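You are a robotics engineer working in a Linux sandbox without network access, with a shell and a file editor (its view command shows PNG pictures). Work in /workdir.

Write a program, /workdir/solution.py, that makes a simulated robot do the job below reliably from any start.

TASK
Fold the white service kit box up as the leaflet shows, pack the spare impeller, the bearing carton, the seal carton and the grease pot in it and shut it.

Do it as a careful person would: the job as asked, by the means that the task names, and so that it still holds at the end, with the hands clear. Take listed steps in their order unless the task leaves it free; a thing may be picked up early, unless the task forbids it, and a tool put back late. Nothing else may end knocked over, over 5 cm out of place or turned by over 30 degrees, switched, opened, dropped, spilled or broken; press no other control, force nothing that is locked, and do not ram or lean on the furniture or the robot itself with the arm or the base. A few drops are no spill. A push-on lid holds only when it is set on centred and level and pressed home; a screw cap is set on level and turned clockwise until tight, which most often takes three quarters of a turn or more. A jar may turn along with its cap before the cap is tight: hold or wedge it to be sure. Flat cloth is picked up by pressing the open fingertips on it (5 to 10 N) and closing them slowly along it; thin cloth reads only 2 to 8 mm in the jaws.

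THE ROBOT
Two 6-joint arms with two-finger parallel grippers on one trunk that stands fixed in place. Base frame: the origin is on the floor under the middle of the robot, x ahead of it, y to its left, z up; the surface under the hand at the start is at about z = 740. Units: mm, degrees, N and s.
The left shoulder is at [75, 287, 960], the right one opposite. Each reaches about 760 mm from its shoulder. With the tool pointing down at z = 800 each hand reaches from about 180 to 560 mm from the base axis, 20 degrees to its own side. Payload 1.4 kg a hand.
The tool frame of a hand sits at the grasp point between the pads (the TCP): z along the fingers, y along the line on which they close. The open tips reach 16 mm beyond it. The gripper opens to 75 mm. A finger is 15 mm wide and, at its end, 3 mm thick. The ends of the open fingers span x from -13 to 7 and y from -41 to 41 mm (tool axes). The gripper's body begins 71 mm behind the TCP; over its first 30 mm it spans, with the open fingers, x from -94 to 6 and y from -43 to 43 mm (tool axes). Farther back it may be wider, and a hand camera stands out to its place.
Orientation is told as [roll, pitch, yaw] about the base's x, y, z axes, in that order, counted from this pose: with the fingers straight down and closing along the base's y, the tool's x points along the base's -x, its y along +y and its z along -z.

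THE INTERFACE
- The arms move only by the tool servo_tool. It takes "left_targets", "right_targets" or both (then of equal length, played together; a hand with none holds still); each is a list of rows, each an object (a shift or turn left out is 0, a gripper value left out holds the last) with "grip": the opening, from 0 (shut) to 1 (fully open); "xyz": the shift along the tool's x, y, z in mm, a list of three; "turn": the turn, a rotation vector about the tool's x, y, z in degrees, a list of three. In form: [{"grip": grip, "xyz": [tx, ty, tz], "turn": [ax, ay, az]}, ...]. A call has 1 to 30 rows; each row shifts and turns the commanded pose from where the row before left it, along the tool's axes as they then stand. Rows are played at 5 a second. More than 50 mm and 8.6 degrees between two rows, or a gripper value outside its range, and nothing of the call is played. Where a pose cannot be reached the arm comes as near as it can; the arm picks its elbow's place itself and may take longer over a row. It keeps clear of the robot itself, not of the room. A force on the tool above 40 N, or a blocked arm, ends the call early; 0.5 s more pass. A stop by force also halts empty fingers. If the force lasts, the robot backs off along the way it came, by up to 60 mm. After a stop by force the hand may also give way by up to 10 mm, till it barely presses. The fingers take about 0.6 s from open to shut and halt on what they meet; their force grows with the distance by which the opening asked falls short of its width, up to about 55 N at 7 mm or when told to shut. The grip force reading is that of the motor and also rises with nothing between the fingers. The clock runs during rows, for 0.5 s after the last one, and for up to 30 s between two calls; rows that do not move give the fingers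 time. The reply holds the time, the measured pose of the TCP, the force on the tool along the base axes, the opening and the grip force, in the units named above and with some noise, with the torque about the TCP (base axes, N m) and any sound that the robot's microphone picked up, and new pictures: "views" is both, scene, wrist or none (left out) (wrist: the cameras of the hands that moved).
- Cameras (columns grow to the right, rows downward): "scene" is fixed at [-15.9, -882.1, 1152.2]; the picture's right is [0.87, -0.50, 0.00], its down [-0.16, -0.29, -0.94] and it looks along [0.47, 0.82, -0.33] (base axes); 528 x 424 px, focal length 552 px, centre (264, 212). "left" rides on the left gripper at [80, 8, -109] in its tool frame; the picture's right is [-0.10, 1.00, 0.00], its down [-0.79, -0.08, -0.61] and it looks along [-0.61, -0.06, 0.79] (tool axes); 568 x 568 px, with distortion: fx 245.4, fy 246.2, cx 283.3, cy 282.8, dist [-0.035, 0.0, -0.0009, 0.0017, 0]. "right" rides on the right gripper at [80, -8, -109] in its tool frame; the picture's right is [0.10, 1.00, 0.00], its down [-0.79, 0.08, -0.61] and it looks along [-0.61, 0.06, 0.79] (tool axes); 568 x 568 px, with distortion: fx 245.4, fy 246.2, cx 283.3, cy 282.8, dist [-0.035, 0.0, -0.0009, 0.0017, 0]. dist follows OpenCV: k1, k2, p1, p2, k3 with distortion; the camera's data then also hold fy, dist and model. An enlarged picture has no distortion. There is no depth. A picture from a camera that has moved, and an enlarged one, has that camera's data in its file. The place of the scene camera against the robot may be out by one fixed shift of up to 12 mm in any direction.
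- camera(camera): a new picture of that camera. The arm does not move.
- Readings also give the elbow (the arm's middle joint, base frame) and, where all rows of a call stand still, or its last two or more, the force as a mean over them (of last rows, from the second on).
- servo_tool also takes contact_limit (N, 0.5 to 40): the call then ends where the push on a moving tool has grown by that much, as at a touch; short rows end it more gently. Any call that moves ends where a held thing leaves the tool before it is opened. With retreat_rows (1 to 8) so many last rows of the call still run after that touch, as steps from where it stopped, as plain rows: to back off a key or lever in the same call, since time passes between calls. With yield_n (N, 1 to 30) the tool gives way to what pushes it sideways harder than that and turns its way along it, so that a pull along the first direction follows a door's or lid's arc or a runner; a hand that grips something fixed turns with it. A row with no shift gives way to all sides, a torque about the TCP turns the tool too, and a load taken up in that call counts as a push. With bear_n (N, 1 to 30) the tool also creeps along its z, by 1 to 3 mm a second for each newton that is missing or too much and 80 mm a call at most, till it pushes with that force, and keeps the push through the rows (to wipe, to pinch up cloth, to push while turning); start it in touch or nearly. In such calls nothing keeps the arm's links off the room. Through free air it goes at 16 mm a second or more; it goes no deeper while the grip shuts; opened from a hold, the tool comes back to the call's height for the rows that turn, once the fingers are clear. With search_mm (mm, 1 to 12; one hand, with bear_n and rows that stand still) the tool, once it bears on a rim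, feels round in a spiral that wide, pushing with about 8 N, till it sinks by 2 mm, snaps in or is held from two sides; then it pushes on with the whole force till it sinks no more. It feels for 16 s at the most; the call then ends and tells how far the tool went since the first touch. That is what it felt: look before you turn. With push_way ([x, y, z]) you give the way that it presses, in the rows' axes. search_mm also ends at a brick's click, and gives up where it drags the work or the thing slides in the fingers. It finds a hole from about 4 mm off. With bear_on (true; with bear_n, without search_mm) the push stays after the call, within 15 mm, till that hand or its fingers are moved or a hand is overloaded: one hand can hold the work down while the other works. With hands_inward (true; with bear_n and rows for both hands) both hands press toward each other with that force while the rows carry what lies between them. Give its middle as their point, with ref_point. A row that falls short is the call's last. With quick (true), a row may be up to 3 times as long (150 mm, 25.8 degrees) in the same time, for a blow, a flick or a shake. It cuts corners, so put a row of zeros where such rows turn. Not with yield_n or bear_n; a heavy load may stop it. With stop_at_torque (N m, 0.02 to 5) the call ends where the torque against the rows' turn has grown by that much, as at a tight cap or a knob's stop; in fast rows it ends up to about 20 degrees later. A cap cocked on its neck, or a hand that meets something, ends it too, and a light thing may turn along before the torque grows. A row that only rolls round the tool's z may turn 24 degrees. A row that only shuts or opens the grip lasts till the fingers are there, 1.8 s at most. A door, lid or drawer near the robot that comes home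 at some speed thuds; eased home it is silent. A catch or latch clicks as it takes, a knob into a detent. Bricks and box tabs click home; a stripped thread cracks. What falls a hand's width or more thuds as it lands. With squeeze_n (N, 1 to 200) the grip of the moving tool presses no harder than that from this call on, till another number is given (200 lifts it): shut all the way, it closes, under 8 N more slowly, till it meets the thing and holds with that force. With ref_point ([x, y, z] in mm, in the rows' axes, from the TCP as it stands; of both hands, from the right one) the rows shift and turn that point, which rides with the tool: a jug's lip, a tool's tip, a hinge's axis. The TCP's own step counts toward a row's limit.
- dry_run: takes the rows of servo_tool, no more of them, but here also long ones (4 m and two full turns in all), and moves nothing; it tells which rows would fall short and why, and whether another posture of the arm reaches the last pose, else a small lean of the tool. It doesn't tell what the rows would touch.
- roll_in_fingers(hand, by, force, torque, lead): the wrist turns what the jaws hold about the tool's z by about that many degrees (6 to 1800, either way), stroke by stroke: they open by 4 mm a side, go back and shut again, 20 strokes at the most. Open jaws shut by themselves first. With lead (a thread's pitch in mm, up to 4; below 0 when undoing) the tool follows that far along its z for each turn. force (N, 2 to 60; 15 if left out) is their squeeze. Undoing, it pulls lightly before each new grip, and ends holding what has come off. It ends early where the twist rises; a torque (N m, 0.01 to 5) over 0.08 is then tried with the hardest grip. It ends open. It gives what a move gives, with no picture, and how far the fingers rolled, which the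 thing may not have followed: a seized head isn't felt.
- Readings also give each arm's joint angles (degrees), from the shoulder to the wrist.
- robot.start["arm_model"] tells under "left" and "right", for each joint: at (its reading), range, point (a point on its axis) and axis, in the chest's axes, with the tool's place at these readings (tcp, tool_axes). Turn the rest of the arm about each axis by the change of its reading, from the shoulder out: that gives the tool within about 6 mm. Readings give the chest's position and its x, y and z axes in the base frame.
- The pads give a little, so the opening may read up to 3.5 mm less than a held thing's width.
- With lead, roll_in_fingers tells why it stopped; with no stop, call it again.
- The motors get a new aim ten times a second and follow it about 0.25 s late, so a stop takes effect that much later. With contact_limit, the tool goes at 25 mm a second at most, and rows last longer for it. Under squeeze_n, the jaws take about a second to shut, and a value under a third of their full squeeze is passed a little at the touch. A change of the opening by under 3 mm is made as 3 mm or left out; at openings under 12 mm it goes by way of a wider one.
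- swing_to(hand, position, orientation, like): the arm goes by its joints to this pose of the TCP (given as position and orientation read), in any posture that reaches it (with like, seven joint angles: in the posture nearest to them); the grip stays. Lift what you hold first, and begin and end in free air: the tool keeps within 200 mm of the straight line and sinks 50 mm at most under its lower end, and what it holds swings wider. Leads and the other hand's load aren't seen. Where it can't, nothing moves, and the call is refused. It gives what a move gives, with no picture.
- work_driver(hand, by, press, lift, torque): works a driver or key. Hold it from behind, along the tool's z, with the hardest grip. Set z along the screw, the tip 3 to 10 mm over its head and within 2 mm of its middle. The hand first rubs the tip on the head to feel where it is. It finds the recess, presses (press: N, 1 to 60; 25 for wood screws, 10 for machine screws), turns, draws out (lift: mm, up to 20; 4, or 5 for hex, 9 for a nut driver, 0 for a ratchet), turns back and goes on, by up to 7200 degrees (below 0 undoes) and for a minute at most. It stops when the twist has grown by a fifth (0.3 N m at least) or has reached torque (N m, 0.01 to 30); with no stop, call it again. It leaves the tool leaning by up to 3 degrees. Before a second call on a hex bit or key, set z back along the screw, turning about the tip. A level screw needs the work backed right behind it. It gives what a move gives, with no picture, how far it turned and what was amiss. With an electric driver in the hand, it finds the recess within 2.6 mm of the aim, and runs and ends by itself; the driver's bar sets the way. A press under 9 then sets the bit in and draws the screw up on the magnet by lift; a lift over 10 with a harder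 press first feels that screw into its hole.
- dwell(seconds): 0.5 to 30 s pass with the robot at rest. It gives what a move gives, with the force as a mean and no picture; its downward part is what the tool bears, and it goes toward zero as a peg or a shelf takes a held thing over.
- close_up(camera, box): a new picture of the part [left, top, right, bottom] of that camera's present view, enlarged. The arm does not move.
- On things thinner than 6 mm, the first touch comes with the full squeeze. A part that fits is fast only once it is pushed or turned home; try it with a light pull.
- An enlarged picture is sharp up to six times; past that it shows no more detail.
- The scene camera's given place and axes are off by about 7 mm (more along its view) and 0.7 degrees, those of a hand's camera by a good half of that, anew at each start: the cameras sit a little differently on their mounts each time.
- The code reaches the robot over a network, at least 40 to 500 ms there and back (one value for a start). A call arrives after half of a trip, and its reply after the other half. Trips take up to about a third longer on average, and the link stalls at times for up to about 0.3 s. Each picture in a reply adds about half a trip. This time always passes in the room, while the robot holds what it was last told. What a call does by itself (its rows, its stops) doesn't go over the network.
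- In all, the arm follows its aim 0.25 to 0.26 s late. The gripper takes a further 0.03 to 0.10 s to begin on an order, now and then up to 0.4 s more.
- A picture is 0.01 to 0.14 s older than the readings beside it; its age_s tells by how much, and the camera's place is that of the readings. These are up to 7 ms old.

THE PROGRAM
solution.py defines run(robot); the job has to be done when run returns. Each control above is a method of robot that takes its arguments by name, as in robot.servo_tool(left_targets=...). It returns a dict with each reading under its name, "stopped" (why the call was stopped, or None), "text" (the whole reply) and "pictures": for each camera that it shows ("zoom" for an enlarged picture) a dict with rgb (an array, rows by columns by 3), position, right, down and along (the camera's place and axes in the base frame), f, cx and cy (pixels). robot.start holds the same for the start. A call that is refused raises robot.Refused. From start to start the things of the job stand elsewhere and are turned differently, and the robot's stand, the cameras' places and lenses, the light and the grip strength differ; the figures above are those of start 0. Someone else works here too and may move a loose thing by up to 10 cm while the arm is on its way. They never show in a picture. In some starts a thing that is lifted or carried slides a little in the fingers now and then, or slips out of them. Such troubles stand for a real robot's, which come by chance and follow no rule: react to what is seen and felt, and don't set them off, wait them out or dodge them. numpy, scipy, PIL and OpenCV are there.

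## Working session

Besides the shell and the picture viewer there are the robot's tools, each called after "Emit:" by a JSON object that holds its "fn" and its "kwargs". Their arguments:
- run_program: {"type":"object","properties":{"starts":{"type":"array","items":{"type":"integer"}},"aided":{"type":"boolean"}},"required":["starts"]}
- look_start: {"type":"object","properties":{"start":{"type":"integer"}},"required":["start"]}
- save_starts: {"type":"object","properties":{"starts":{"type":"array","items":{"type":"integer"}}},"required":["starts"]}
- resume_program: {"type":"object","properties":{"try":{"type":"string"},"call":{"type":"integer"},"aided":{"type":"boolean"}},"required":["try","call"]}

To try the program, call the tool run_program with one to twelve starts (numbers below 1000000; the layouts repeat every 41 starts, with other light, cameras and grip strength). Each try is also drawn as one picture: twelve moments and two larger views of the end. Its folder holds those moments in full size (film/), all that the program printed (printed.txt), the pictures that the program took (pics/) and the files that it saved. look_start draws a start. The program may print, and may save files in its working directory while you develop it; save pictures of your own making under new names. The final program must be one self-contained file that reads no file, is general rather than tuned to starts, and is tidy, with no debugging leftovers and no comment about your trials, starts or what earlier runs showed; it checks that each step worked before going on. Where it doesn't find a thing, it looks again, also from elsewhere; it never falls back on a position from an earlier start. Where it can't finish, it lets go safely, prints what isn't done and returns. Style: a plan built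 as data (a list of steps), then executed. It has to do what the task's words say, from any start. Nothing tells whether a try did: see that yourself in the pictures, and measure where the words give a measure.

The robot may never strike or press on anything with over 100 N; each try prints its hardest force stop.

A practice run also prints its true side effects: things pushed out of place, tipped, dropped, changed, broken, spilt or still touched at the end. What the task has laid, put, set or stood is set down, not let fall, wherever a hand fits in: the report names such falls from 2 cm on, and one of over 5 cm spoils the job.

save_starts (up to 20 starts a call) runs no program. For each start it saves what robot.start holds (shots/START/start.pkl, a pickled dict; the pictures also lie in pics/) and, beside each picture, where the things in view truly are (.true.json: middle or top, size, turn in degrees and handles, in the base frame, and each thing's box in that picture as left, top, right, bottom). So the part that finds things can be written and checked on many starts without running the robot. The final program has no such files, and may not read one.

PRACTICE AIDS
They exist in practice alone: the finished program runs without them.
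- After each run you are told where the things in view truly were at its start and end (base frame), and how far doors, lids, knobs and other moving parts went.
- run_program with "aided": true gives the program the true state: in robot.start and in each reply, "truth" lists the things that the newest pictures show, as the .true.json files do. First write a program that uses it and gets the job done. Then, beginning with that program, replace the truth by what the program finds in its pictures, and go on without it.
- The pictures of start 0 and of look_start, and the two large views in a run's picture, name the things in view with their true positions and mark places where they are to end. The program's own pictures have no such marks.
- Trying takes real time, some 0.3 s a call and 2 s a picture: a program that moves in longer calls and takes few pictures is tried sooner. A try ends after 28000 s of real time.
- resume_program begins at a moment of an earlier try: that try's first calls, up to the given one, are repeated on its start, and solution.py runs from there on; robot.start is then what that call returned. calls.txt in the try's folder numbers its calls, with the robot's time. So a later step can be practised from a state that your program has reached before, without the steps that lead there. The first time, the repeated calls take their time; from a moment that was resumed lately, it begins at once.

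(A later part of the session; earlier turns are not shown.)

```bash
cd /workdir; cat src/p5_packing.py src/p6_plan.py
```

```text
# --------------------------------------------------------------------------- keeping track of things

def survey(rig):
    """Find the blank, the bench and the items, and learn the errors of the arms and cameras."""
    views = list(rig.first.values())
    find_blank(rig, views)
    rig.bench = find_bench(views, rig.box)
    for hand in HANDS:
        s, middle, fingers_seen = side_of(hand), rig.box.point([0, 30, 0]), False
        out = unit((middle - shoulder(hand)) * [1, 1, 0])
        near = middle - out * max((middle - shoulder(hand)) @ out - 400, 30) + 110 * Z
        aims = [Aim(np.array([350, -380.0 * s, 950]), turn(Z, -5 * s) @ DOWN @ turn(Y, -25), FULL_OPENING)]
        for heading, pitch, roll, back in ((0, 10, 0, 40), (-60, 25, 20, -10), (60, 25, -25, 20), (0, 40, 0, 30), (80, 15, 25, -20)):
            axes = turn(cross(out, Z), pitch) @ turn(out, roll * s) @ tool_axes(-Z, turn(Z, heading * s) @ -out)
            aims.append(Aim(near - out * back, axes, FULL_OPENING))
        for aim in aims:
            if min(rig.margins(hand, [aim], rig.box).values()) > 3:
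                rig.approach(hand, aim)
                fingers_seen = fingers_seen or rig.belief.see_fingers(rig.view(hand, (170, 130, 400, 360)))
                views.append(rig.view(hand))
                rig.belief.see_box(views[-1])
        rig.park(hand)
    views += look_round(rig)
    for view in views:
        view.eye, view.axes = rig.belief.camera(*view.source, rig.belief.x)
    rig.bench = find_bench(views, rig.box)
    spot_items(rig, views)


def find_blank(rig, views):
    """Try the flat blank either way round; if neither fits, look from the watch posts too."""
    for _ in range(2):
        fits = []
        for yaw in (0, 180):
            belief = deepcopy(rig.belief)
            belief.x[PLACE] = find_box(views, Box((420, 0, yaw), 0 * rig.box.angles), np.arange(yaw - 90, yaw + 90, 6))
            belief.nudged(15, 3)
            fits.append((sum(belief.see_box(copy(view)) or 0 for view in views) / len(views), belief))
        share, belief = max(fits, key=lambda fit: fit[0])
        rig.belief.x[PLACE] = belief.x[PLACE]
        if share > 0.55:
            rig.belief = belief
            for view in views:
                view.eye, view.axes = belief.camera(*view.source, belief.x)
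            return
        rig.bench = find_bench(views, rig.box)
        views = look_round(rig)
    raise Trouble("the blank was not found")


def look_round(rig):
    """Whole pictures from both watch posts and from the fixed camera."""
    for hand in sorted(HANDS, key=lambda hand: -rig.aim[hand].p[2]):
        rig.park(hand)
    return [rig.view(camera) for camera in (*HANDS, "scene")]


def inspect(rig, likely):
    """Measure the box from both watch posts; `likely` gives the creases that may have moved and their likely angles."""
    before, former = rig.box, deepcopy(rig.belief)
    for name, angle in likely.items():
        rig.belief.expect(name, angle, 20)
    rig.belief.nudged(5, 2)
    for hand in sorted(HANDS, key=lambda hand: -rig.aim[hand].p[2]):
        rig.park(hand)
    fits = []
    for reach in (0, 60, 220):
        belief = deepcopy(rig.belief)
        if reach:
            yaws = belief.x[PLACE][2] + np.arange(-1, 1.01, 20 / reach) * reach / 4
            belief.x[PLACE] = find_box(look_round(rig), belief.box, yaws, reach)
        corners = np.r_[belief.box.corners(), Box(belief.box.place, before.angles).corners()]
        views = [rig.close_view(hand, corners, 20) for hand in HANDS]
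        fits.append(fit_box(belief, views, before, list(likely)))
        if fits[-1][0] > 0.7:
            break
    share, belief = max(fits, key=lambda fit: fit[0])
    rig.belief = belief if share > 0.5 else former
    if rig.belief is former:
        raise Trouble("the box can't be made out")


def fit_box(belief, views, before, unsure):
    """Find the box's place by its sure parts, then the unsure creases; returns the share of rim found and the belief."""
    if unsure:
        rough = deepcopy(belief)
        for view in views:
            rough.see_box(view, unsure)
        box = rough.box
        box = find_shape(views, [box, box.folded({name: before.angle(name) for name in unsure})], unsure)
        belief.x[PLACE] = box.place
        for name in unsure:
            belief.expect(name, box.angle(name), 2)
    return np.mean([belief.see_box(view) or 0 for view in views]), belief


def spot_items(rig, views):
    """Note the items that these views show somewhere new."""
    for item in rig.items:
        place = find_item(views, item, rig.bench)
        if place is not None and (item.place is None or norm(place - item.place) > 30):
            item.place = place + Z * CARD * (rig.box.distances(place[None] + CARD * Z).min() < 2)


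def search(rig, item):
    """Look for an item from one place after another."""
    item.place = None
    views = look_round(rig)
    posts = [(hand, x, y, heading) for x, y, heading in ((350, 380, 5), (400, 130, -30), (300, 450, 40)) for hand in HANDS]
    for hand, x, y, heading in posts:
        spot_items(rig, views)
        if item.place is not None:
            return
        s = side_of(hand)
        with suppress(Trouble):
            rig.approach(hand, Aim(np.array([x, -s * y, 960.0]), turn(Z, -s * heading) @ DOWN @ turn(Y, -20), FULL_OPENING))
            views.append(rig.view(hand))
    raise Trouble(f"the {item.name} was not found")


# --------------------------------------------------------------------------- handling the items

SLOTS = list(product((-44, 44), (-32, 30)))     # where the items go: clear of the wings and the flap


def gripping(item, place, heading, pitch, opening, **rest):
    """The fingertips stand on either side of an item, level with its underside."""
    axes = turn(Z, heading) @ DOWN @ turn(Y, -pitch)
    return Aim(place, axes, opening, np.array([lowest_x(axes), 0, TIP]), item=item, **rest)


def taking(item):
    def path(box, heading, pitch):
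        low = gripping(item, item.place, heading, pitch, FULL_OPENING)
        return [low.backed(55).shifted(-12 * low.axes[:, 0]), low.shifted(28 * Z), low]
    return path


def setting(item):
    def path(box, spot, heading, pitch):
        low = gripping(item, np.array(spot), heading, pitch, item.width, bite=12)
        loose = replace(low, opening=min(item.width + 14, FULL_OPENING), bite=0)
        height = 40 + 40 * (spot[2] > TABLE + 1)
        return [low.shifted(height * Z), low, loose, loose.shifted(height * Z)]
    return path


def sight_item(rig, hand, item):
    """Measure an item's place in a close picture; returns by how much it was off."""
    seen = fit_item(rig.close_view(hand, item.corners(), 45), item)
    if seen is None:
        return None
    shift, turned = seen.place - item.place, item.square * ((seen.yaw - item.yaw + 45) % 90 - 45)
    item.place, item.yaw = seen.place, item.yaw + turned
    return norm(shift) + abs(turned) / 2


def plan_shift(rig, item, spots, headings, pitches):
    """The hand, and its ways to take an item and to set it down; a carton is best taken square on."""
    options = []
    for skews in ((0,), (-12, 12), (-24, 24)) if item.square else ((-30, 0, 30),):
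        grips = [item.yaw + quarter + skew for quarter in range(0, 360, 90) for skew in skews]
        for hand, pitch in product(HANDS, pitches):
            takes = rig.rank(taking(item), product(grips, [pitch]), [hand])
            sets = takes and rig.rank(setting(item), product(spots, headings, [pitch]), [hand])
            if sets:
                score = soft_min([takes[0].score, sets[0].score, 14]) - abs(pitch) / 15 - item.square * skews[-1] / 3
                options.append((score, hand, takes[0].way, sets[0].way))
    if not options:
        raise OutOfReach(f"the {item.name} can't be reached")
    return max(options, key=lambda option: option[0])[1:]


def shift_item(rig, item, spots, headings, pitches):
    """Take an item and set it down at one of these spots."""
    for _ in range(7):
        if item.place is None:
            search(rig, item)
        hand, (heading, pitch), (spot, *way) = plan_shift(rig, item, spots, headings, pitches)
        rig.approach(hand, taking(item)(rig.box, heading, pitch)[0])
        yaw, off = item.yaw, sight_item(rig, hand, item)
        if off is None:
            item.place = None
        elif off < 9:
            break
    else:
        raise Trouble(f"the {item.name} can't be made out")
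    _, over, low = taking(item)(rig.box, heading + item.yaw - yaw, pitch)
    rig.go(hand, over, step=15, rest=1)
    rig.go(hand, low.shifted(4 * Z), replace(low, force=-1.5 * Z), step=6, rest=1)
    rise = rig.where(hand)[2] - low.p[2]
    if rise > 13:
        raise Trouble(f"a finger landed on the {item.name}")
    low = low.shifted(max(rise + 0.5, 0) * Z)
    rig.go(hand, low, rest=1)
    rig.held[hand] = held = replace(low, opening=item.width, bite=12)
    rig.go(hand, held, rest=5, squeeze_n=20)
    rig.go(hand, held.shifted(40 * Z), step=10, rest=1)
    if abs(rig.opening(hand) - item.width) > 8:
        raise Trouble(f"the {item.name} is not in the fingers")
    box, spot = rig.box, np.array(spot)
    rig.approach(hand, setting(item)(box, spot, *way)[0])
    if spot[2] > TABLE + 1:
        rig.look(hand)
        spot = rig.box.point(box.local(spot))
    set_down(rig, hand, spot, *way)


def set_down(rig, hand, spot, heading, pitch):
    """Lower the held item until it bears on what is under it, then let go."""
    item = rig.held[hand].item
    above, low, loose, clear = setting(item)(rig.box, spot, heading, pitch)
    rig.go(hand, above, low.shifted(12 * Z), step=10, rest=1)
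    rig.go(hand, replace(low, force=-3 * Z), step=4, rest=2)
    rise = max(rig.where(hand)[2] - low.p[2], 0) * Z
    rig.go(hand, low.shifted(rise), rest=1)
    rig.go(hand, loose.shifted(rise), rest=3, squeeze_n=200)
    del rig.held[hand]
    item.place, item.yaw = low.p, heading
    rig.go(hand, clear, step=12, rest=1)
    if sight_item(rig, hand, item) is None:
        item.place = None


def set_aside(rig, item, places):
    """Put an item on a bare spot that the box, at any of these places, leaves free."""
    spots = rig.bench.spots
    others = [thing.distances(spots) - 75 for thing in rig.items if thing is not item and thing.place is not None]
    free = np.min([Box(place, rig.box.angles).distances(spots).min(0) - 115 for place in places] + others, 0) > 0
    spots = spots[free & (abs(spots[:, 1]) > 380) & (spots[:, 1] * item.place[1] > 0)]
    spots = spots[np.argsort(norm(abs(spots[:, :2]) - [380, 450]))[:4]]
    shift_item(rig, item, list(map(tuple, spots)), range(-90, 91, 30), (-18, 0, 15, 30, 45))


def packed(rig, item):
    return item.place is not None and min(abs(rig.box.local(item.place)[:2] - slot).max() for slot in SLOTS) < 13


def pack(rig, item):
    """Put an item in a free corner of the tray, after first fetching it nearer if need be."""
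    if item.place is None:
        search(rig, item)
    box = rig.box
    spots = [box.point([*slot, CARD]) for slot in SLOTS]
    spots = [tuple(spot) for spot in spots
             if all(thing is item or thing.place is None or thing.distances(spot) > item.width / 2 + 3 for thing in rig.items)]
    own_row = [spot for spot in spots if (spot[1] - box.origin[1]) * item.place[1] > 0]
    for choice in (own_row, spots):
        with suppress(OutOfReach):
            return shift_item(rig, item, choice, box.place[2] + np.arange(0, 360, 90 if item.square else 30), (0, 15))
    set_aside(rig, item, [box.place])


# --------------------------------------------------------------------------- the plan

@dataclass
class Step:
    """One piece of the job, tried until it is seen to be done."""
    name: str
    action: callable
    arguments: tuple
    stance: tuple               # where the box had best lie for it: x, y, yaw
    likely: dict                # the creases that it moves, and where they should come to rest (None: as they are)
    done: callable
    tries: int = 4


def at_least(*bounds):
    """A check that creases, given as pairs of name and angle, have reached these angles."""
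    return lambda rig: all(rig.box.angle(name) >= angle for name, angle in bounds)


def make_plan(rig):
    """The leaflet's steps, the packing and the shutting, for the way round that the blank lies."""
    lid_on_right = cosd(rig.box.place[2]) < 0
    near, far = ("right", "left") if lid_on_right else ("left", "right")

    def stance(x, y, yaw=180, inland=75):
        x = max(x, rig.bench.edge + inland)
        return (x, y, yaw) if lid_on_right else (x, -y, 180 - yaw)

    def lift(side, action, arguments, place, rest):
        return Step(f"lift the {side}", action, (side, *arguments), place, {side: rest}, at_least((side, 6.5)), tries=8)

    def fold(side, place):
        ears = {side.replace("side", ear): -4 for ear in ("front ear", "back ear")}
        return Step(f"fold the {side} up", fold_over, (side, 149), place, {side: 85, **ears}, at_least((side, 81)))

    near_side, far_side = near + " side", far + " side"
    close, roomy, middle, turned = stance(364, 30, inland=48), stance(420, 35, inland=125), stance(385, 25, inland=60), stance(375, 15, 162)
    place = find_stance(imagined(rig, rig.box.folded({near_side: 10})), fold(near_side, roomy))
    if place is not None:
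        plan = [lift(near_side, lift_edge, (), tuple(place), 9), fold(near_side, tuple(place)),
                lift(far_side, tip_up, (42,), close, 18), fold(far_side, close)]
    else:       # the leaflet stands so near that the far side has to be out of the way first
        plan = [lift(far_side, raise_edge, (26, far_side, 9.5), close, 11), fold(far_side, close),
                lift(near_side, tip_up, (42,), roomy, 18), fold(near_side, roomy)]
    for end, side in product(("front", "back"), (far, near)):
        ear = f"{side} {end} ear"
        plan.append(Step(f"fold the {ear} in", twist_ear, (ear,), middle, {ear: 92, side + " side": 85}, at_least((ear, 86))))
    plan += [
        Step("lift the front wall", raise_edge, ("front wall", 50, "inner wall", 7), middle,
             {"front wall": 22, "wall top": 2, "inner wall": 2}, at_least(("front wall", 8))),
        Step("roll the front wall into its slots", roll_front, (), middle,
             {"front wall": 90, "wall top": 81, "inner wall": 98, near_side: 89, far_side: 89}, at_least(("front wall", 84))),
        Step("lift the back wall", tip_up, ("back wall", 58), turned, {"back wall": 22, "lid": 0}, at_least(("back wall", 12))),
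        Step("fold the back wall up", swing_lid, (), turned, {"back wall": 48, "lid": 42}, at_least(("back wall", 36), ("lid", 25)))]
    for wing in (near + " wing", far + " wing"):
        plan.append(Step(f"fold the {wing} in", twist_wing, (wing,), stance(415, 30, 140),
                         {wing: 88, "back wall": None, "lid": None}, at_least((wing, 80))))
    last = stance(382, 20, 184)
    plan.append(Step("fold the flap in", twist_flap, (), last, {"flap": 55, "back wall": None, "lid": None}, at_least(("flap", 46))))
    for item in rig.items:
        plan.append(Step(f"pack the {item.name}", pack, (item,), None, {}, lambda rig, item=item: packed(rig, item), tries=6))
    plan.append(Step("shut the lid", shut_lid, (), last, {"back wall": 89, "lid": 90, "flap": 84}, at_least(("back wall", 84), ("lid", 85))))
    return plan


def leaflet_gap(rig, place):
    corners = Box(place, rig.box.angles).corners()
    return rig.bench.leaflet_room(np.r_[corners, (corners + np.roll(corners, 1, 0)) / 2]).min()


def imagined(rig, box):
    """A double of the rig for thinking steps through with the box like this."""
    double = copy(rig)
    double.belief, double.rehearsing = deepcopy(rig.belief), True
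    double.belief.x[PLACE], double.belief.x[ANGLES] = box.place, box.angles
    return double


def feasible(rig, place, step):
    """Whether the arms could do a step with the box at that place."""
    try:
        step.action(imagined(rig, Box(place, rig.box.angles)), *step.arguments)
    except Rehearsed:
        return True
    except OutOfReach:
        return False


STANCE_SPREAD = np.array([12, 35, 7.0])     # x, y and yaw: how far the box may lie from a stance


def find_stance(rig, step):
    """The place nearest to a step's stance at which the box has room and the arms can do it, or None."""
    there = abs(change_to(rig.box, step.stance) / STANCE_SPREAD).max() < 1 and leaflet_gap(rig, rig.box.place) > 8
    offsets = sorted(grid(range(-4, 5), range(-4, 5), range(-4, 5)).reshape(-1, 3), key=norm)
    places = (place for place in step.stance + offsets * STANCE_SPREAD if leaflet_gap(rig, place) > 18 and place[0] > rig.bench.edge + 42)
    return next((place for place in [rig.box.place] * int(there) + list(islice(places, 80)) if feasible(rig, place, step)), None)


def make_room(rig, places):
    """Set aside the items that the box would come near at any of these places."""
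    spot_items(rig, look_round(rig))
    for item in rig.items:
        if item.place is None:
            search(rig, item)
        if not packed(rig, item) and min(Box(place, rig.box.angles).distances(item.place[None]).min() for place in places) < 75:
            set_aside(rig, item, places)


def move_box(rig, goal):
    """Bring the box toward a goal: in one go if it can be, else as far as the leaflet and the arms allow."""
    start, change = rig.box.place, change_to(rig.box, goal)
    make_room(rig, [start + change * share for share in np.linspace(0, 1, 6)])
    least = min(leaflet_gap(rig, start) - 2, 10)
    for part in ((1, 1, 1), (0.5, 0.5, 0.5), (1, 1, 0), (0, 0, 1), (0, 1, 0), (1, 0, 0), (0.25, 0.25, 0.25)):
        worthwhile = abs(change * part / STANCE_SPREAD).max() > 0.25
        if worthwhile and all(leaflet_gap(rig, start + change * part * share) > least for share in np.linspace(0.1, 1.1, 6)):
            for action in (carry, drag)[:1 + (rig.box.angle("back wall") < 5 and rig.box.angle("front wall") < 5)]:
                with suppress(OutOfReach):
                    return action(rig, start + change * part)
    raise Trouble("the box can't be moved to where it is needed")


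def take_stance(rig, step):
    """Move the box until the step can be done where it lies."""
    goal = find_stance(rig, step)
    if goal is None:
        raise Trouble("there is no place for the box at which that can be done")
    for _ in range(6):
        off = abs(change_to(rig.box, goal) / STANCE_SPREAD).max()
        if off < 0.25 or (off < 0.8 and feasible(rig, rig.box.place, step)):
            return
        move_box(rig, goal)
        inspect(rig, {})


def let_go(rig):
    """After trouble: take the load off both hands, set down what is held, open and draw back."""
    with suppress(Trouble):
        rig.move({hand: [rig.here(hand)] for hand in HANDS})
    for hand, held in list(rig.held.items()):
        with suppress(Trouble):
            if rig.opening(hand) > held.opening - 15:
                rig.travel(hand, held.shifted(40 * Z))
                set_down(rig, hand, held.p, atand(-held.axes[0, 1], held.axes[1, 1]), np.degrees(np.arcsin(-held.axes[2, 0])))
        if rig.held.pop(hand, None):
            held.item.place = None
    for hand in sorted(HANDS, key=lambda hand: -rig.where(hand)[2]):
        with suppress(Trouble):
            loose = replace(rig.here(hand), opening=min(rig.opening(hand) + 14, FULL_OPENING), bite=0)
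            rig.go(hand, loose, rest=2, squeeze_n=200)
            rig.go(hand, loose.backed(25), loose.backed(45).shifted(15 * Z))


def perform(rig, step):
    """Try a step until it is seen to be done; returns whether it is."""
    rig.caution = dict.fromkeys(rig.caution, 0)
    for _ in range(step.tries):
        if step.done(rig):
            return True
        for part in ("act", "check"):
            try:
                if part == "check":
                    inspect(rig, step.likely)
                    continue
                if step.stance:
                    take_stance(rig, step)
                step.action(rig, *step.arguments)
            except Trouble as trouble:
                print(f"{step.name}: {trouble}")
                let_go(rig)
    return step.done(rig)


def run(robot):
    rig = Rig(robot)
    survey(rig)
    plan = make_plan(rig)
    for k, step in enumerate(plan):
        if not perform(rig, step):
            print("Not done:", ", ".join(step.name for step in plan[k:]))
            return
    print("The box is folded, packed and shut.")
```

```bash
cd /workdir; cat dev/dv.py; cat dev/ed.py; cat dev/fake.py
```

```text
"""development helpers: counting robot, checkpoints, truth printing, overlays"""
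import sys,pickle,os,time,traceback; sys.path.insert(0,'/workdir/dev')
from core import *
import core
np.set_printoptions(precision=1,suppress=True,linewidth=170)
SH={'':'box','right side':'RS','left side':'LS','right front ear':'RFE','left front ear':'LFE','right back ear':'RBE','left back ear':'LBE','front wall':'FW','wall top':'WT','inner wall':'IW','back wall':'BW','lid':'LID','lid flap':'FL','right lid wing':'RW','left lid wing':'LW'}
PN={'RS':'right side','LS':'left side','RFE':'right front ear','LFE':'left front ear','RBE':'right back ear','LBE':'left back ear','FW':'front wall','WT':'wall top','IW':'inner wall','BW':'back wall','LID':'lid','FL':'flap','RW':'right wing','LW':'left wing'}
AB={v:k for k,v in PN.items()}
def angles(r):
    o={}
    for t in r.get('truth',[]):
        n=t['name'][22:]
        if t['name'].startswith('white') and n in SH: o[SH[n]]=t['now'] if 'now' in t else (*t['centre'],t['yaw'],t['tilt'])
    return o
def things(r): return {i.name:(*t['centre'],t['yaw'],t['tilt']) for t in r.get('truth',[]) for i in KIT if t['name'].endswith(i.name) and not t['name'].startswith('goal') and 'centre' in t}
def log(*a): open('log.txt','a').write(' '.join(map(str,a)).replace('np.float64','')+'\n')
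f0=lambda v:','.join(f'{c:.0f}' for c in v).replace('-0,','0,')
class Count:
    def __init__(s,robot,n=0): s._r=robot; s.n=n; s.start=robot.start; s.Refused=robot.Refused; s.last=robot.start; s.true=angles(robot.start); s.things=things(robot.start)
    def __getattr__(s,k):
        f=getattr(s._r,k)
        def g(**kw):
            s.n+=1; r=f(**kw); s.last=r
            s.true.update(angles(r)); s.things.update(things(r))
            if r.get('stopped') or (k=='servo_tool' and 'short' in r['text']): log('ODD',s.n,r.get('stopped'),[l for l in r['text'].split('\n') if 'short' in l])
            snd=re.findall('heard:.*',r.get('text',''))
            if snd: log('SOUND',s.n,snd)
            return r
        return g
def small(v):
    v=copy(v); v.rgb=v.rgb.astype(np.uint8); v.masks={}; v.__dict__.pop('red',None); v.__dict__.pop('bright',None); return v
def big(v): v.rgb=v.rgb.astype(np.float32); return v
def save(rig,name):
    d={k:v for k,v in rig.__dict__.items() if k!='robot'}; d['reply']={k:v for k,v in rig.reply.items() if k!='pictures'}
    d['first']={k:small(v) for k,v in rig.first.items()}
    for v in d['first'].values(): v.rgb=v.arms=None
    os.makedirs('ck',exist_ok=True); pickle.dump((rig.robot.n,d,rig.robot.true),open(f'ck/{rig.robot.n}.pkl','wb'))
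def load(robot,run,call):
    import glob
    n,d,true=pickle.load(open(glob.glob(f'/workdir/runs/{run}*/ck/{call}.pkl')[0],'rb')); rig=Rig.__new__(Rig); rig.__dict__={"caution":{"other arm":0,"body":0},**d}; rig.robot=Count(robot,n); rig.robot.true={**true,**rig.robot.true}
    return rig
def snap(rig,c=(0,0,30),half=60):
    u=rig.first['scene'].project(rig.box.point(c)); x0=np.clip(u[0]-half*1.245,0,528-2.49*half); y0=np.clip(u[1]-half,0,424-2*half)
    rig.robot.close_up(camera='scene',box=[int(x0),int(y0),int(x0+2.49*half),int(y0+2*half)])
def overlay(view,name):
    im=cv2.resize(np.clip(view.rgb[...,::-1],0,255).astype(np.uint8),None,fx=1.25,fy=1.25)
    if hasattr(view,'marks'):
        for u,g in zip(view.project(view.marks[0]),view.marks[1]): cv2.circle(im,tuple(int(c*1.25+.6) for c in u),1,(0,200,0) if g else (0,0,255),-1)
    if name: os.makedirs('fit',exist_ok=True); cv2.imwrite(f'fit/{name}.jpg',im)
    return im
RIG=[None]; LAST={}; CHEAT=[False]
def install():
  _see=Belief.see_box
  def see(self,view,unsure=()):
    r=_see(self,view,unsure)
    if not unsure and RIG[0]: overlay(view,f'{RIG[0].robot.n:04d}_{view.source[0]}_{int(100*(r or 0))}')
    return r
  Belief.see_box=see
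  _play=Rig.play
  def play(self,poses,rows_per_call,*pa,**o):
    try: _play(self,poses,rows_per_call,*pa,**o)
    finally:
        B=self.box; s=f'{self.robot.n} {sys._getframe(3 if sys._getframe(2).f_code.co_name=="go" else 2).f_code.co_name[:9]}'
        for h in poses:
            a=self.aim[h]; p,R=self.pose(h)
            s+=f' {h[0]}@{f0(B.local(self.where(h)))} e{f0(B.axes.T@(self.where(h)-a.p))} r{f0(B.axes.T@rotvec(R@a.axes.T))} F{f0(B.axes.T@self.felt(h))} w{self.opening(h):.0f}/{self.reply[h+"_finger_force"]:.0f}'
        for k,v in angles(self.robot.last).items():
            if k=='box':
                if k not in LAST or max(abs(np.subtract(v,LAST[k])))>1.5: s+=f' box{f0(v)}'; LAST[k]=v
            elif abs(v-LAST.get(k,0))>1.2: s+=f' {k}={v:.0f}'; LAST[k]=v
        for k,v in things(self.robot.last).items():
            if k in LAST and max(abs(np.subtract(v,LAST[k])))>3: s+=f' {k[:3]}{f0(v)}'
            LAST[k]=v
        log(s)
  Rig.play=play
  def look(self,hand):
    v=self.view(hand); b=deepcopy(self.belief); share=self.belief.see_box(v)
    if share is not None and share<.65: os.makedirs('obs',exist_ok=True); pickle.dump((b,[small(v)],b.box,[],dict(self.robot.true)),open(f'obs/look{self.robot.n:04d}.pkl','wb')); log('LOOK',self.robot.n,f'{share:.2f}')
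    if share is not None and share<.4: raise Trouble("the box is not where it was")
  Rig.look=look
  _cp=Rig.choose_pair; _ch=Rig.choose
  def rnd(r): return re.sub(r'(\d\.\d)\d+',r'\1',str(r))
  def cp(self,*a): r=_cp(self,*a); self.rehearsing or log('  pair',rnd(r)); return r
  def ch(self,*a): r=_ch(self,*a); self.rehearsing or log('  choose',rnd(r)); return r
  Rig.choose_pair=cp; Rig.choose=ch
  _fb=core.fit_box
  def fb(belief,views,before,unsure):
    rig=RIG[0]; os.makedirs('obs',exist_ok=True); pickle.dump((belief,[small(v) for v in views],before,unsure,dict(rig.robot.true)),open(f'obs/{rig.robot.n:04d}.pkl','wb'))
    r=_fb(belief,views,before,unsure); rig.share=r[0]; return r
  core.fit_box=fb
  _in=core.inspect
  def ins(rig,likely):
    try: _in(rig,likely)
    finally:
        B=rig.box; T=rig.robot.true; o=[]; bad=False
        for k,v in sorted(T.items()):
            if k=='box': o.append('@'+f0((v[0],v[1],v[3]))+' d'+f0(change_to(Box((v[0],v[1],v[3]),B.angles),B.place))+(f' tilt{v[4]}' if v[4] else '')); continue
            b=B.angle(PN[k])
            if PN[k] in likely or abs(b-v)>4: o.append(f'{k}={v:.0f}'+(f'/{b:.0f}' if abs(b-v)>2 else ''))
            if CHEAT[0] and abs(b-v)>5: rig.belief.expect(PN[k],v,1)
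        if 'box' not in T or not rig.robot.last.get('truth'): o=['@'+f0(B.place)]+[f'{AB[k]}~{B.angle(k):.0f}' for k in likely]
        log('SEEN',rig.robot.n,f't{rig.reply["time"]:.0f} s{getattr(rig,"share",0):.2f}',*o)
    save(rig,'')
  core.inspect=ins
  _pf=core.perform
  def pf(rig,step): log('STEP',rig.robot.n,step.name); return _pf(rig,step)
  core.perform=pf
  _si=core.sight_item
  def si(rig,hand,item):
    r=_si(rig,hand,item); t=rig.robot.things.get(item.name)
    log('ITEM',rig.robot.n,item.name[:4],hand[0],'none' if r is None else f'off{r:.0f}','@'+f0(item.place),t and f'd{f0(item.place[:2]-t[:2])} y{(item.yaw-t[3]+45)%90-45:.0f} tilt{t[4]}'); return r
  core.sight_item=si
  _fi=core.fit_item
  def fi(view,item):
    os.makedirs('obs',exist_ok=True); pickle.dump((small(view),item,RIG[0].robot.things.get(item.name)),open(f'obs/item{RIG[0].robot.n:04d}.pkl','wb')); return _fi(view,item)
  core.fit_item=fi
  core.print=lambda *a: log('SAYS',RIG[0].robot.n,*a)
def begin(robot):
    install(); rig=RIG[0]=Rig(Count(robot)); survey(rig); T=rig.robot.things; b=rig.robot.true.get('box')
    log('SURVEY',rig.robot.n,f't{rig.reply["time"]:.0f}',int(rig.bench.edge),f0(rig.bench.leaflet),b and 'd'+f0(change_to(Box((b[0],b[1],b[3]),rig.box.angles),rig.box.place)),*[i.name[:3]+('-' if i.place is None else f0(i.place[:2]-T[i.name][:2]) if i.name in T else '?') for i in rig.items])
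    save(rig,''); return rig
def resume(robot,run,call):
    install(); rig=RIG[0]=load(robot,run,call); return rig
def carry_on(rig,first=0,last=99):
    plan=core.make_plan(rig)
    try:
        for k,st in enumerate(plan):
            if first<=k<=last and not core.perform(rig,st): log('FAILED',k,st.name); return False
    except Exception: log('CRASH',traceback.format_exc()); return False
    log('END',rig.robot.n,rig.reply['time']); return True
def filming(rig,fn,where,half=40):
    old=Rig.play
    def p(self,poses,*a,**k):
        old(self,poses,*a,**k)
        if fn in (sys._getframe(3).f_code.co_name,sys._getframe(2).f_code.co_name): snap(self,where(self),half)
    Rig.play=p
def sub(f,a,b,n=1):
    import glob
    f=glob.glob('/workdir/src/'+f+'*')[0] if '/' not in f else '/workdir/'+f
    s=open(f).read(); assert s.count(a)==n,(f,a,s.count(a))
    open(f,'w').write(s.replace(a,b))
def swap(f,name,new):
    """replace a whole def (top level or method) by new text"""
    import glob,re
    f=glob.glob('/workdir/src/'+f+'*')[0]; s=open(f).read()
    m=re.search(r'^( *)def '+name+r'\(.*?(?=\n+\1(?:def |class |@|# |[A-Z_]+ ?[=,])|\n+(?:def |class |@|# -|[A-Z_]+ ?[=,])|\n*\Z)',s,re.S|re.M); assert m,name
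    open(f,'w').write(s[:m.start()]+new.strip('\n')+s[m.end():])
"""offline dry run of the whole plan: ideal arms, no pictures. usage: fake.py STARTS [first last]"""
import sys; sys.path.insert(0,'/workdir/dev')
from core import *
import core,pickle,time,traceback,json,glob
np.set_printoptions(precision=0,suppress=True,linewidth=170)
f0=lambda v:','.join(f'{c:.0f}' for c in v)
def truth(s):
    T={}
    for f in glob.glob(f'/workdir/shots/{s}/pics/*.true.json'):
        d=json.load(open(f))
        for t in (d if isinstance(d,list) else d['things']): T[t['name']]=t
    return T
BENCH={**pickle.load(open('/workdir/dev/bench0.pkl','rb')),**pickle.load(open('/workdir/dev/bench1.pkl','rb'))}
class FR:
    def __init__(s,n): s.start=pickle.load(open(f'/workdir/shots/{n}/start.pkl','rb')); s.start['pictures']={}
    def dwell(s,seconds): s.t+=seconds; return s.start
    t=0
OUT=[]
def who():
    f=sys._getframe(2)
    while f.f_code.co_name in ('go','move','track','land','play','travel','approach','park'): f=f.f_back
    return f.f_code.co_name+str(f.f_lineno)
class FRig(Rig):
    def link_angles(s,hand):
        if hand in s.aim: a=s.aim[hand]; return s.belief.link_angles(hand,a.tcp,a.axes)
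        return joints_for(hand,*s.read_pose(hand))
    def opening(s,hand): return s.aim[hand].opening if hand in s.aim else 75
    def look(s,hand): s.robot.t+=1
    def play(s,poses,rows_per_call,persist=0,**o):
        n=len(next(iter(poses.values()))); s.robot.t+=.2*n+1
        C={h:arm_capsules(h,np.array([joints_for(h,p,a) for p,a,g in poses[h]] if h in poses else [joints_for(h,*s.command[h])]*n),np.array([g for p,a,g in poses[h]]) if h in poses else np.full(n,s.opening(h))) for h in HANDS}
        w=who(); g=arm_gaps(C['left'],C['right']).min()
        if g<LEAST_GAP-2: OUT.append(f'{w}:gap{g:.0f}')
        for h in poses:
            b=body_room(C[h]).min(); l=(s.bench.leaflet_room(beads(C[h]))-BEAD_RADII).min()
            if b<-2: OUT.append(f'{w}:body{b:.0f}')
            if l<-5: OUT.append(f'{w}:leaf{l:.0f}')
            s.command[h]=poses[h][-1][:2]
def inspect(rig,likely):
    for k,v in likely.items() if not any('SAYS' in o for o in OUT) else (): rig.belief.expect(k,v,1)
    look_round(rig)
def look_round(rig):
    for hand in sorted(HANDS,key=lambda hand:-rig.aim[hand].p[2]): rig.park(hand)
    rig.robot.t+=2; return []
core.inspect=inspect; core.look_round=look_round; core.spot_items=lambda rig,views:0; core.sight_item=lambda rig,hand,item:0
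core.print=lambda *a: OUT.append('SAYS '+' '.join(map(str,a)).split(': ')[-1][:50])
for name in ('carry','drag','set_aside'):
    def wrap(f,name=name):
        def g(rig,*a):
            r=f(rig,*a); OUT.append(name[0]+(f0(rig.box.place) if name!='set_aside' else ':'+a[0].name[:3])); return r
        return g
    setattr(core,name,wrap(getattr(core,name)))
def mk(n):
    T=truth(n); rig=FRig(FR(n)); b=T['white service kit box']; rig.belief.x[PLACE]=*b['centre'][:2],b['yaw']
    B=BENCH[n]; rig.bench=Bench(B.edge,B.leaflet); P=grid(np.arange(B.edge+44,900,24),np.arange(-590,591,24),TABLE).reshape(-1,3)
    for it in rig.items:
        t=[t for k,t in T.items() if k.endswith(it.name) and not k.startswith('goal')][0]; it.place=np.r_[t['centre'][:2],TABLE]; it.yaw=t['yaw']; P=P[it.distances(P)>42]
    rig.bench.spots=P[rig.bench.leaflet_room(P)>42]; return rig
if __name__=='__main__':
    for n in eval(sys.argv[1]):
        t0=time.time(); rig=mk(n); line=f'== {n} e{rig.bench.edge:.0f} L{f0(rig.bench.leaflet)} @{f0(rig.box.place)}'
        try:
            for k,st in enumerate(make_plan(rig)):
                if len(sys.argv)>2 and k>int(sys.argv[2]): break
                OUT.clear(); st.tries=min(st.tries,2 if st.stance is None else 1); ok=core.perform(rig,st)
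                st.stance and len(OUT)==1 and OUT[0][0]=='c' and abs(change_to(rig.box,st.stance)).max()<1 and OUT.clear()
                if OUT: line+=f' |{k} '+' '.join(dict.fromkeys(OUT))
                if not ok: line+=' FAILED'; break
        except Exception: line+=traceback.format_exc()[-700:]
        print(line,f'sim{rig.robot.t:.0f} cpu{time.time()-t0:.0f}',flush=True)
```

```bash
cd /workdir; cat src/p4_folding.py | head -270
```

```text
# --------------------------------------------------------------------------- folding

CREASE_MOMENT = 1.35e-3     # N m for each mm of a crease's length, once it yields
CREASE_YIELD, CREASE_SET = 10.0, 0.56
SETTING_TIME = 5.0          # s for which a fold is held; it then keeps 0.6 of its angle


def rest_after(angle):
    """The angle to which a crease springs back from this one."""
    return CREASE_SET * max(angle - CREASE_YIELD, 0)


def crease_moment(name, rest, angle):
    """The moment that holds a crease at an angle, N m."""
    share = np.clip((angle - rest) / (rest / CREASE_SET + CREASE_YIELD - rest), 0, 1)
    return CREASE_MOMENT * norm(PANEL[name].corners[1] - PANEL[name].corners[0]) * share


def crease_frame(box, name, along):
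    """A point on a crease, the ways out to the panel when flat, along the crease and up."""
    panel = PANEL[name]
    out, axis, up = (box.way(way, panel.parent) for way in (panel.out, panel.axis, Z))
    return box.point(panel.hinge, panel.parent) + axis * along, out, axis, up


def edge_spots(name):
    """Places along a crease from which the panel's far edge is straight ahead."""
    panel = PANEL[name]
    offsets = panel.corners - panel.hinge
    ends = offsets[offsets @ panel.out > panel.width - 0.5] @ panel.axis
    shares = (0.4, 0.6) if name == "inner wall" else (0.2, 0.5, 0.8)
    return [ends.min() + np.ptp(ends) * share for share in shares]


def rolled(out, up, roll, flip, lean):
    """Tool axes that close across a crease, with the hand's top rolled inward and leaned along it."""
    y, z = flip * (out * cosd(roll) + up * sind(roll)), out * sind(roll) - up * cosd(roll)
    return np.c_[cross(y, z), y, z] @ turn(Y, lean)


def lowest_x(axes):
    """The x of the fingertips' end that comes lowest."""
    return 0.5 - 5.5 * np.clip(axes[2, 0] * 10, -1, 1)


def cleared(aim):
    """The pose above an aim from which the hand is free to travel."""
    return aim.backed(45).shifted(35 * Z)


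def pressing(spots, force, against=np.zeros(3), shapes=()):
    """The path and its variants for shut fingers that press the card down while the box takes these shapes."""
    def path(box, spot, heading, ahead, aside):
        axes = tool_axes(np.array([ahead, aside, -1]), turn(Z, heading) @ X)
        aim = Aim(box.point([*spot, CARD]), axes, 0, np.array([lowest_x(axes), 0, TIP]), against - force * Z)
        return [replace(pose, shape=shape) for shape in ({}, *shapes) for pose in (aim, cleared(aim))]
    return path, product(spots, range(0, 360, 45), (-0.2, 0.1, 0.4), (-0.8, -0.4, 0, 0.4, 0.8))


def steadiness(bench, work, holds):
    """For each hold, a margin against the work turning the box on the table or tipping it over the table's edge."""
    edge = np.array([bench.edge, 0, TABLE])
    turning = abs(cross(work.p - holds.p[:, None], work.force)[..., 2]).max(1) / (36 * np.maximum(-holds.force[:, 2], 12))
    pinning = cross(holds.p - edge, holds.force)[:, 1] + cross(work.p - edge, work.force)[:, 1].min()
    return np.minimum(25 * (1 - turning), pinning / 20)


class Hold:
    """While it lasts, the helping hand presses the card down, and the working hand is at its first aim."""

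    def __init__(self, rig, path, ways, helping, helps):
        self.rig, self.path, self.helping = rig, path, helping
        self.hand, self.way, self.help = rig.choose_pair(path, ways, helping, helps, partial(steadiness, rig.bench))

    def __enter__(self):
        rig, helper = self.rig, other(self.hand)
        aims = self.path(rig.box, *self.way)
        rig.approach(self.hand, aims[0])
        rig.look(self.hand)
        press, above = self.helping(rig.box, *self.help)[:2]
        rig.travel(helper, above)
        rig.land({helper: press})
        rig.belief.nudged(1.5, 0.4)
        rig.look(self.hand)
        return self

    def __exit__(self, trouble, *_):
        rig, helper = self.rig, other(self.hand)
        if not trouble:
            rig.go(helper, rig.aim[helper].eased(), cleared(rig.aim[helper]), step=20)


def lift_edge(rig, name, span=64):
    """Start a fold: one fingertip presses inside the crease, the other squeezes the edge, the hand rolls."""
    width = PANEL[name].width

    def straddle(box, along, flip, roll, press=0.0, lift=0.0, inward=0.0, opening=FULL_OPENING, bite=0):
        hinge, out, _, up = crease_frame(box, name, along)
        axes, force = rolled(out, up, roll, flip, 0), lift * (up * cosd(roll) - out * sind(roll))
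        tip = np.array([lowest_x(axes), -flip * (opening / 2 + np.clip(1.5 + roll / 3, 0, 3)), TIP])
        return Aim(hinge - out * (span + 3 - width) + up * CARD / 2, axes, opening, tip,
                   force - press * up - inward * out, cross(flip * axes[:, 1] * opening / 1000, force), bite)

    def squeezing(box, along, flip, roll, press, lift):
        return straddle(box, along, flip, roll, press, lift, 5, span - roll / 6, 26)

    def path(box, *way):
        return [squeezing(box, *way, 22, 19, 4), squeezing(box, *way, -3, 20, 0), straddle(box, *way, -3).shifted(35 * Z)]

    def at(*state):
        return squeezing(box, *way, *state).shifted(off)

    hand, way = rig.choose(path, product(edge_spots(name), (1, -1)))
    rig.approach(hand, path(rig.box, *way)[-1], rig.sweep(hand, path(rig.box, *way)))
    rig.look(hand)
    box = rig.box
    rig.go(hand, straddle(box, *way, -3.5).shifted(10 * Z), step=15)
    rig.go(hand, straddle(box, *way, -3.5, 2), step=4, rest=1)
    touch = straddle(box, *way, -3.5, 2, 0, 1.5, span)
    rig.track(hand, [touch] * 2, most=6, step=3, rest=2)
    off = rig.where(hand) - touch.p
    rig.go(hand, replace(at(-3.5, 20, -1), bite=0))
    for squeeze in (7, 10):
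        rig.go(hand, at(-3.5, 20, -1), rest=3, squeeze_n=squeeze)
    rig.go(hand, at(3, 20, 5), swing=1.5, persist=2)
    for a in (9, 15, 22):
        rig.go(hand, at(a, 20, 4.5), swing=0.8, persist=2)
    loose = [straddle(box, *way, *state).shifted(off + up * Z) for *state, up in ((5, 8, 0), (5, 8), (-3, 40))]
    rig.go(hand, at(5, 14, 0), *loose, rest=1, persist=2)
    rig.go(hand, loose[-1].shifted(35 * Z), step=25, squeeze_n=200)


def raise_edge(rig, name, angle, tip, thrust):
    """Start a fold: the pad of an open finger thrusts against the edge of `tip` and carries it up."""
    width = (PANEL[tip].hinge - PANEL[name].hinge) @ PANEL[name].out + PANEL[tip].width

    def touch(box, along, flip, skew, a, onward=0.0, thrust=0.0, lead=0.0):
        hinge, out, _, up = crease_frame(box, name, along)
        axes = rolled(out, up, 0.2 * a - 5, flip, 0) @ turn(Z, skew)
        pad = np.array([0.5, flip * FULL_OPENING / 2, TIP - min(width * sind(box.angle(name)) + CARD / 2, 10)])
        force = onward * (up * cosd(a) - out * sind(a)) - thrust * min(1, (100 - a) / 85) * (out * cosd(a) + up * sind(a))
        return Aim(hinge + width * (out * cosd(a + lead) + up * sind(a + lead)), axes, FULL_OPENING, pad, force, shape={name: a})

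    def path(box, *way):
        rest = box.angle(name)
        beside = touch(box, *way, rest).shifted(7 * box.way(PANEL[name].out, PANEL[name].parent))
        return [beside.shifted((18 + width * sind(angle)) * Z), beside, *[touch(box, *way, a, need + 0.6, thrust, 300 / width) for a in (rest, 15, angle)]]

    need = crease_moment(name, 0, 90) / width * 1000
    out = rig.box.way(PANEL[name].out)
    with Hold(rig, path, product(edge_spots(tip), (1, -1), (0, -12, 12)), *pressing(behind(name), 10 + 1.2 * thrust, 0.35 * thrust * out)) as hold:
        hand, way, box = hold.hand, hold.way, rig.box
        rest, beside = box.angle(name), path(box, *way)[1]
        rig.go(hand, beside.shifted(8 * Z))
        rig.go(hand, replace(beside, force=-1.5 * Z), step=4, rest=1)
        rig.go(hand, touch(box, *way, rest, -1.5, 2), rest=1)
        rig.go(hand, touch(box, *way, rest, -1, thrust))
        low, a, extra = rig.where(hand)[2] - width * sind(rest), rest, 0.0
        for _ in range(25):
            aim = touch(box, *way, a, need + extra, thrust, 300 / width)
            rig.go(hand, aim, step=3)
            before, a = a, np.degrees(np.arcsin(np.clip((rig.where(hand)[2] - low) / width, 0, 1)))
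            extra += 0.6 * (a - before < 120 / width)
            if a > angle or extra > 2.5 or (touch(box, *way, a).p - rig.where(hand)) @ out > 25:
                break
        rig.go(hand, rig.here(hand).shifted(5 * out), path(box, *way)[0])


def behind(name, backs=(50, 90, 130)):
    """Places on a panel's parent that lie behind its crease."""
    panel, parent = PANEL[name], PANEL[PANEL[name].parent]
    spots = [panel.hinge - panel.out * back + panel.axis * along for back in backs for along in range(-60, 61, 30)]
    return [tuple(spot[:2]) for spot in spots if (spot @ parent.normals.T < (parent.corners * parent.normals).sum(1) - 14).all()]


def pushing(box, name, along, roll, flip, lean, need, depth, opening=0):
    """A finger whose back touches a panel's outside near its edge; `need` N at the edge turn the panel."""
    panel = PANEL[name]
    out, radial, onward = box.way(panel.out), box.way(panel.out, name), box.way(Z, name)
    angle = (atand(radial[2], radial @ out) + 45) % 360 - 45
    edge = box.point(panel.hinge + panel.axis * along + panel.out * panel.width - Z * CARD / 2, name)
    axes = rolled(out, Z, roll, flip, lean)
    if angle < 90 + roll:       # the edge lies against the finger's back, where only friction carries it up
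        p = edge + (out * sind(roll) - Z * cosd(roll)) * depth + flip * axes[:, 1] * (3 + depth / 6)
        slope = min(90 - angle, 9 - roll)
        force = (Z * sind(slope) - out * cosd(slope)) * need / sind(angle + slope)
    else:
        p = edge - radial * depth * 0.8 - onward * (1 + 3.5 * cosd(angle - 90 - roll))
        force = onward * need * panel.width / (panel.width - depth * 0.8)
    return Aim(p, axes, opening, np.array([lowest_x(axes), -flip * opening / 2, TIP]), force)


def fold_over(rig, name, angle):
    """Push a lifted panel over to an angle while the other hand holds its parent down."""
    width = PANEL[name].width

    def path(box, along, flip, lean, first, last):
        rest, out = box.angle(name), box.way(PANEL[name].out)

        def at(a):
            roll, depth = np.interp(a, (30, 90), (first, last)), np.interp(a, (60, 90), (min(width * sind(rest), 12), 12))
            need = 900 * crease_moment(name, rest, a + 4) / width + np.interp(a, (134, 146), (0, 4))     # then the ears bend too
            return replace(pushing(box.folded({name: a}), name, along, roll, flip, lean, need, depth), shape={name: a})
        beside = at(rest).eased().shifted(8 * out)
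        pushes = [at(a) for a in np.r_[np.linspace(rest, 132, 10), np.linspace(132, angle, 4)[1:]]]
        back = [at(a).eased() for a in np.linspace(angle, 0.55 * angle, 4)[1:]]
        return [beside.shifted(30 * Z), beside, *pushes, *back, back[-1].shifted(4 * out + 35 * Z)]

    ways = product(edge_spots(name), (1, -1), (-25, 0, 25, 45), np.array([-30, -20]) + max(rig.box.angle(name), 10), (0, 20))
    with Hold(rig, path, ways, *pressing(behind(name, (50, 90)), 20, shapes=[{name: a} for a in (90, 120, angle)])) as hold:
        hand, aims = hold.hand, path(rig.box, *hold.way)
        rig.go(hand, aims[0], aims[1].shifted(8 * Z), step=15)
        rig.go(hand, replace(aims[1], force=-1.5 * Z), replace(aims[2], force=aims[2].force - Z), step=4, rest=1)
        rig.track(hand, aims[3:-4] + aims[-5:-4] * 2, step=4)
        rig.wait(SETTING_TIME)
        rig.go(hand, *aims[-4:], step=15)


def twist_ear(rig, name, last=154):
    """Pinch an ear from above and turn it round its crease while the other hand holds the base."""
    ear, side = PANEL[name], PANEL[name].parent

    def path(box, flip, upright, lean, ahead):
        rest = box.angle(name)

        def at(a, opening=CARD, upright=upright):
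            shape = {side: upright, name: a}
            bent = box.folded(shape)
            out, top = bent.way(ear.out, name), bent.way(PANEL[side].out, name)
            pinch = bent.point(ear.hinge + ear.out * (32 if flip < 0 else 36) + PANEL[side].out * 2, name)
            axes = tool_axes(-top * cosd(lean) + out * sind(lean), flip * out)
            torque = bent.way(ear.axis, name) * crease_moment(name, rest, a) * (opening == CARD)
            return Aim(pinch, axes, opening, torque=torque, bite=9 * (opening == CARD), shape=shape, touching=(name, side))
        first, final = replace(at(rest + ahead, 60), p=at(rest, 60, box.angle(side)).p, shape={}), at(90, 30, 87)
        return [first.backed(40), first, *[at(a) for a in np.linspace(rest + ahead, last, 6)],
                at(90, upright=87).eased(), final, final.backed(40)]

    ways = product((1, -1), (78, 85), (-20, 0, 20), (0, 15))
    with Hold(rig, path, ways, *pressing(product((-40, 0, 40), (-120, -50, 50, 120)), 12)) as hold:
        hand, aims = hold.hand, path(rig.box, *hold.way)
        rig.go(hand, *aims[:2])
        rig.pinch(hand, aims[2], 30)
        rig.go(hand, *aims[3:-3], swing=7, rest=1)
        rig.wait(SETTING_TIME)
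        rig.go(hand, *aims[-3:], swing=8, step=15, squeeze_n=200)


def tip_up(rig, name, angle):
    """Start a fold from its other end: one hand keeps the panel flat, the other pinches a side and tips the box up."""
    panel = PANEL[name]

    def tipped(a):
        return {name: a, "lying": name}

    def path(box, side, v, flip, lean):
        def at(a, opening=CARD, lift=0.0):
            shape = {**tipped(a), side: box.angle(side) - 0.25 * a * ("side" in name)}
            bent, wall = box.folded(shape), PANEL[side]
            axes = tool_axes(bent.way(Y * sind(lean) - wall.out * cosd(lean), side), bent.way(flip * Y))
            return Aim(bent.point(wall.hinge + 33 * wall.out + v * Y, side), axes, opening, force=lift * bent.way(Z),
                       bite=9 * (opening == CARD), shape=shape, touching=(side,))
        lifting = [at(a, lift=2.5) for a in np.linspace(0, angle, 7)[1:]]
        return [at(0, 30).backed(45), at(0, 30), at(0), *lifting, *[at(a) for a in np.linspace(angle, 0, 5)[1:]], at(0, 30), at(0, 30).backed(45)]

    sides = [side for side in ("left side", "right side") if side != name]
    ways = product(sides, *(((-30, 30), (1, -1), (-30, 0, 30)) if "side" in name else ((-15,), (1, -1), (15, 30, 45, 55))))
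    spots = [tuple(panel.hinge + 24 * panel.out + along * panel.axis)[:2] for along in (-40, -15, 15, 40)]
    with Hold(rig, path, ways, *pressing(spots, 21, shapes=[tipped(angle)])) as hold:
```

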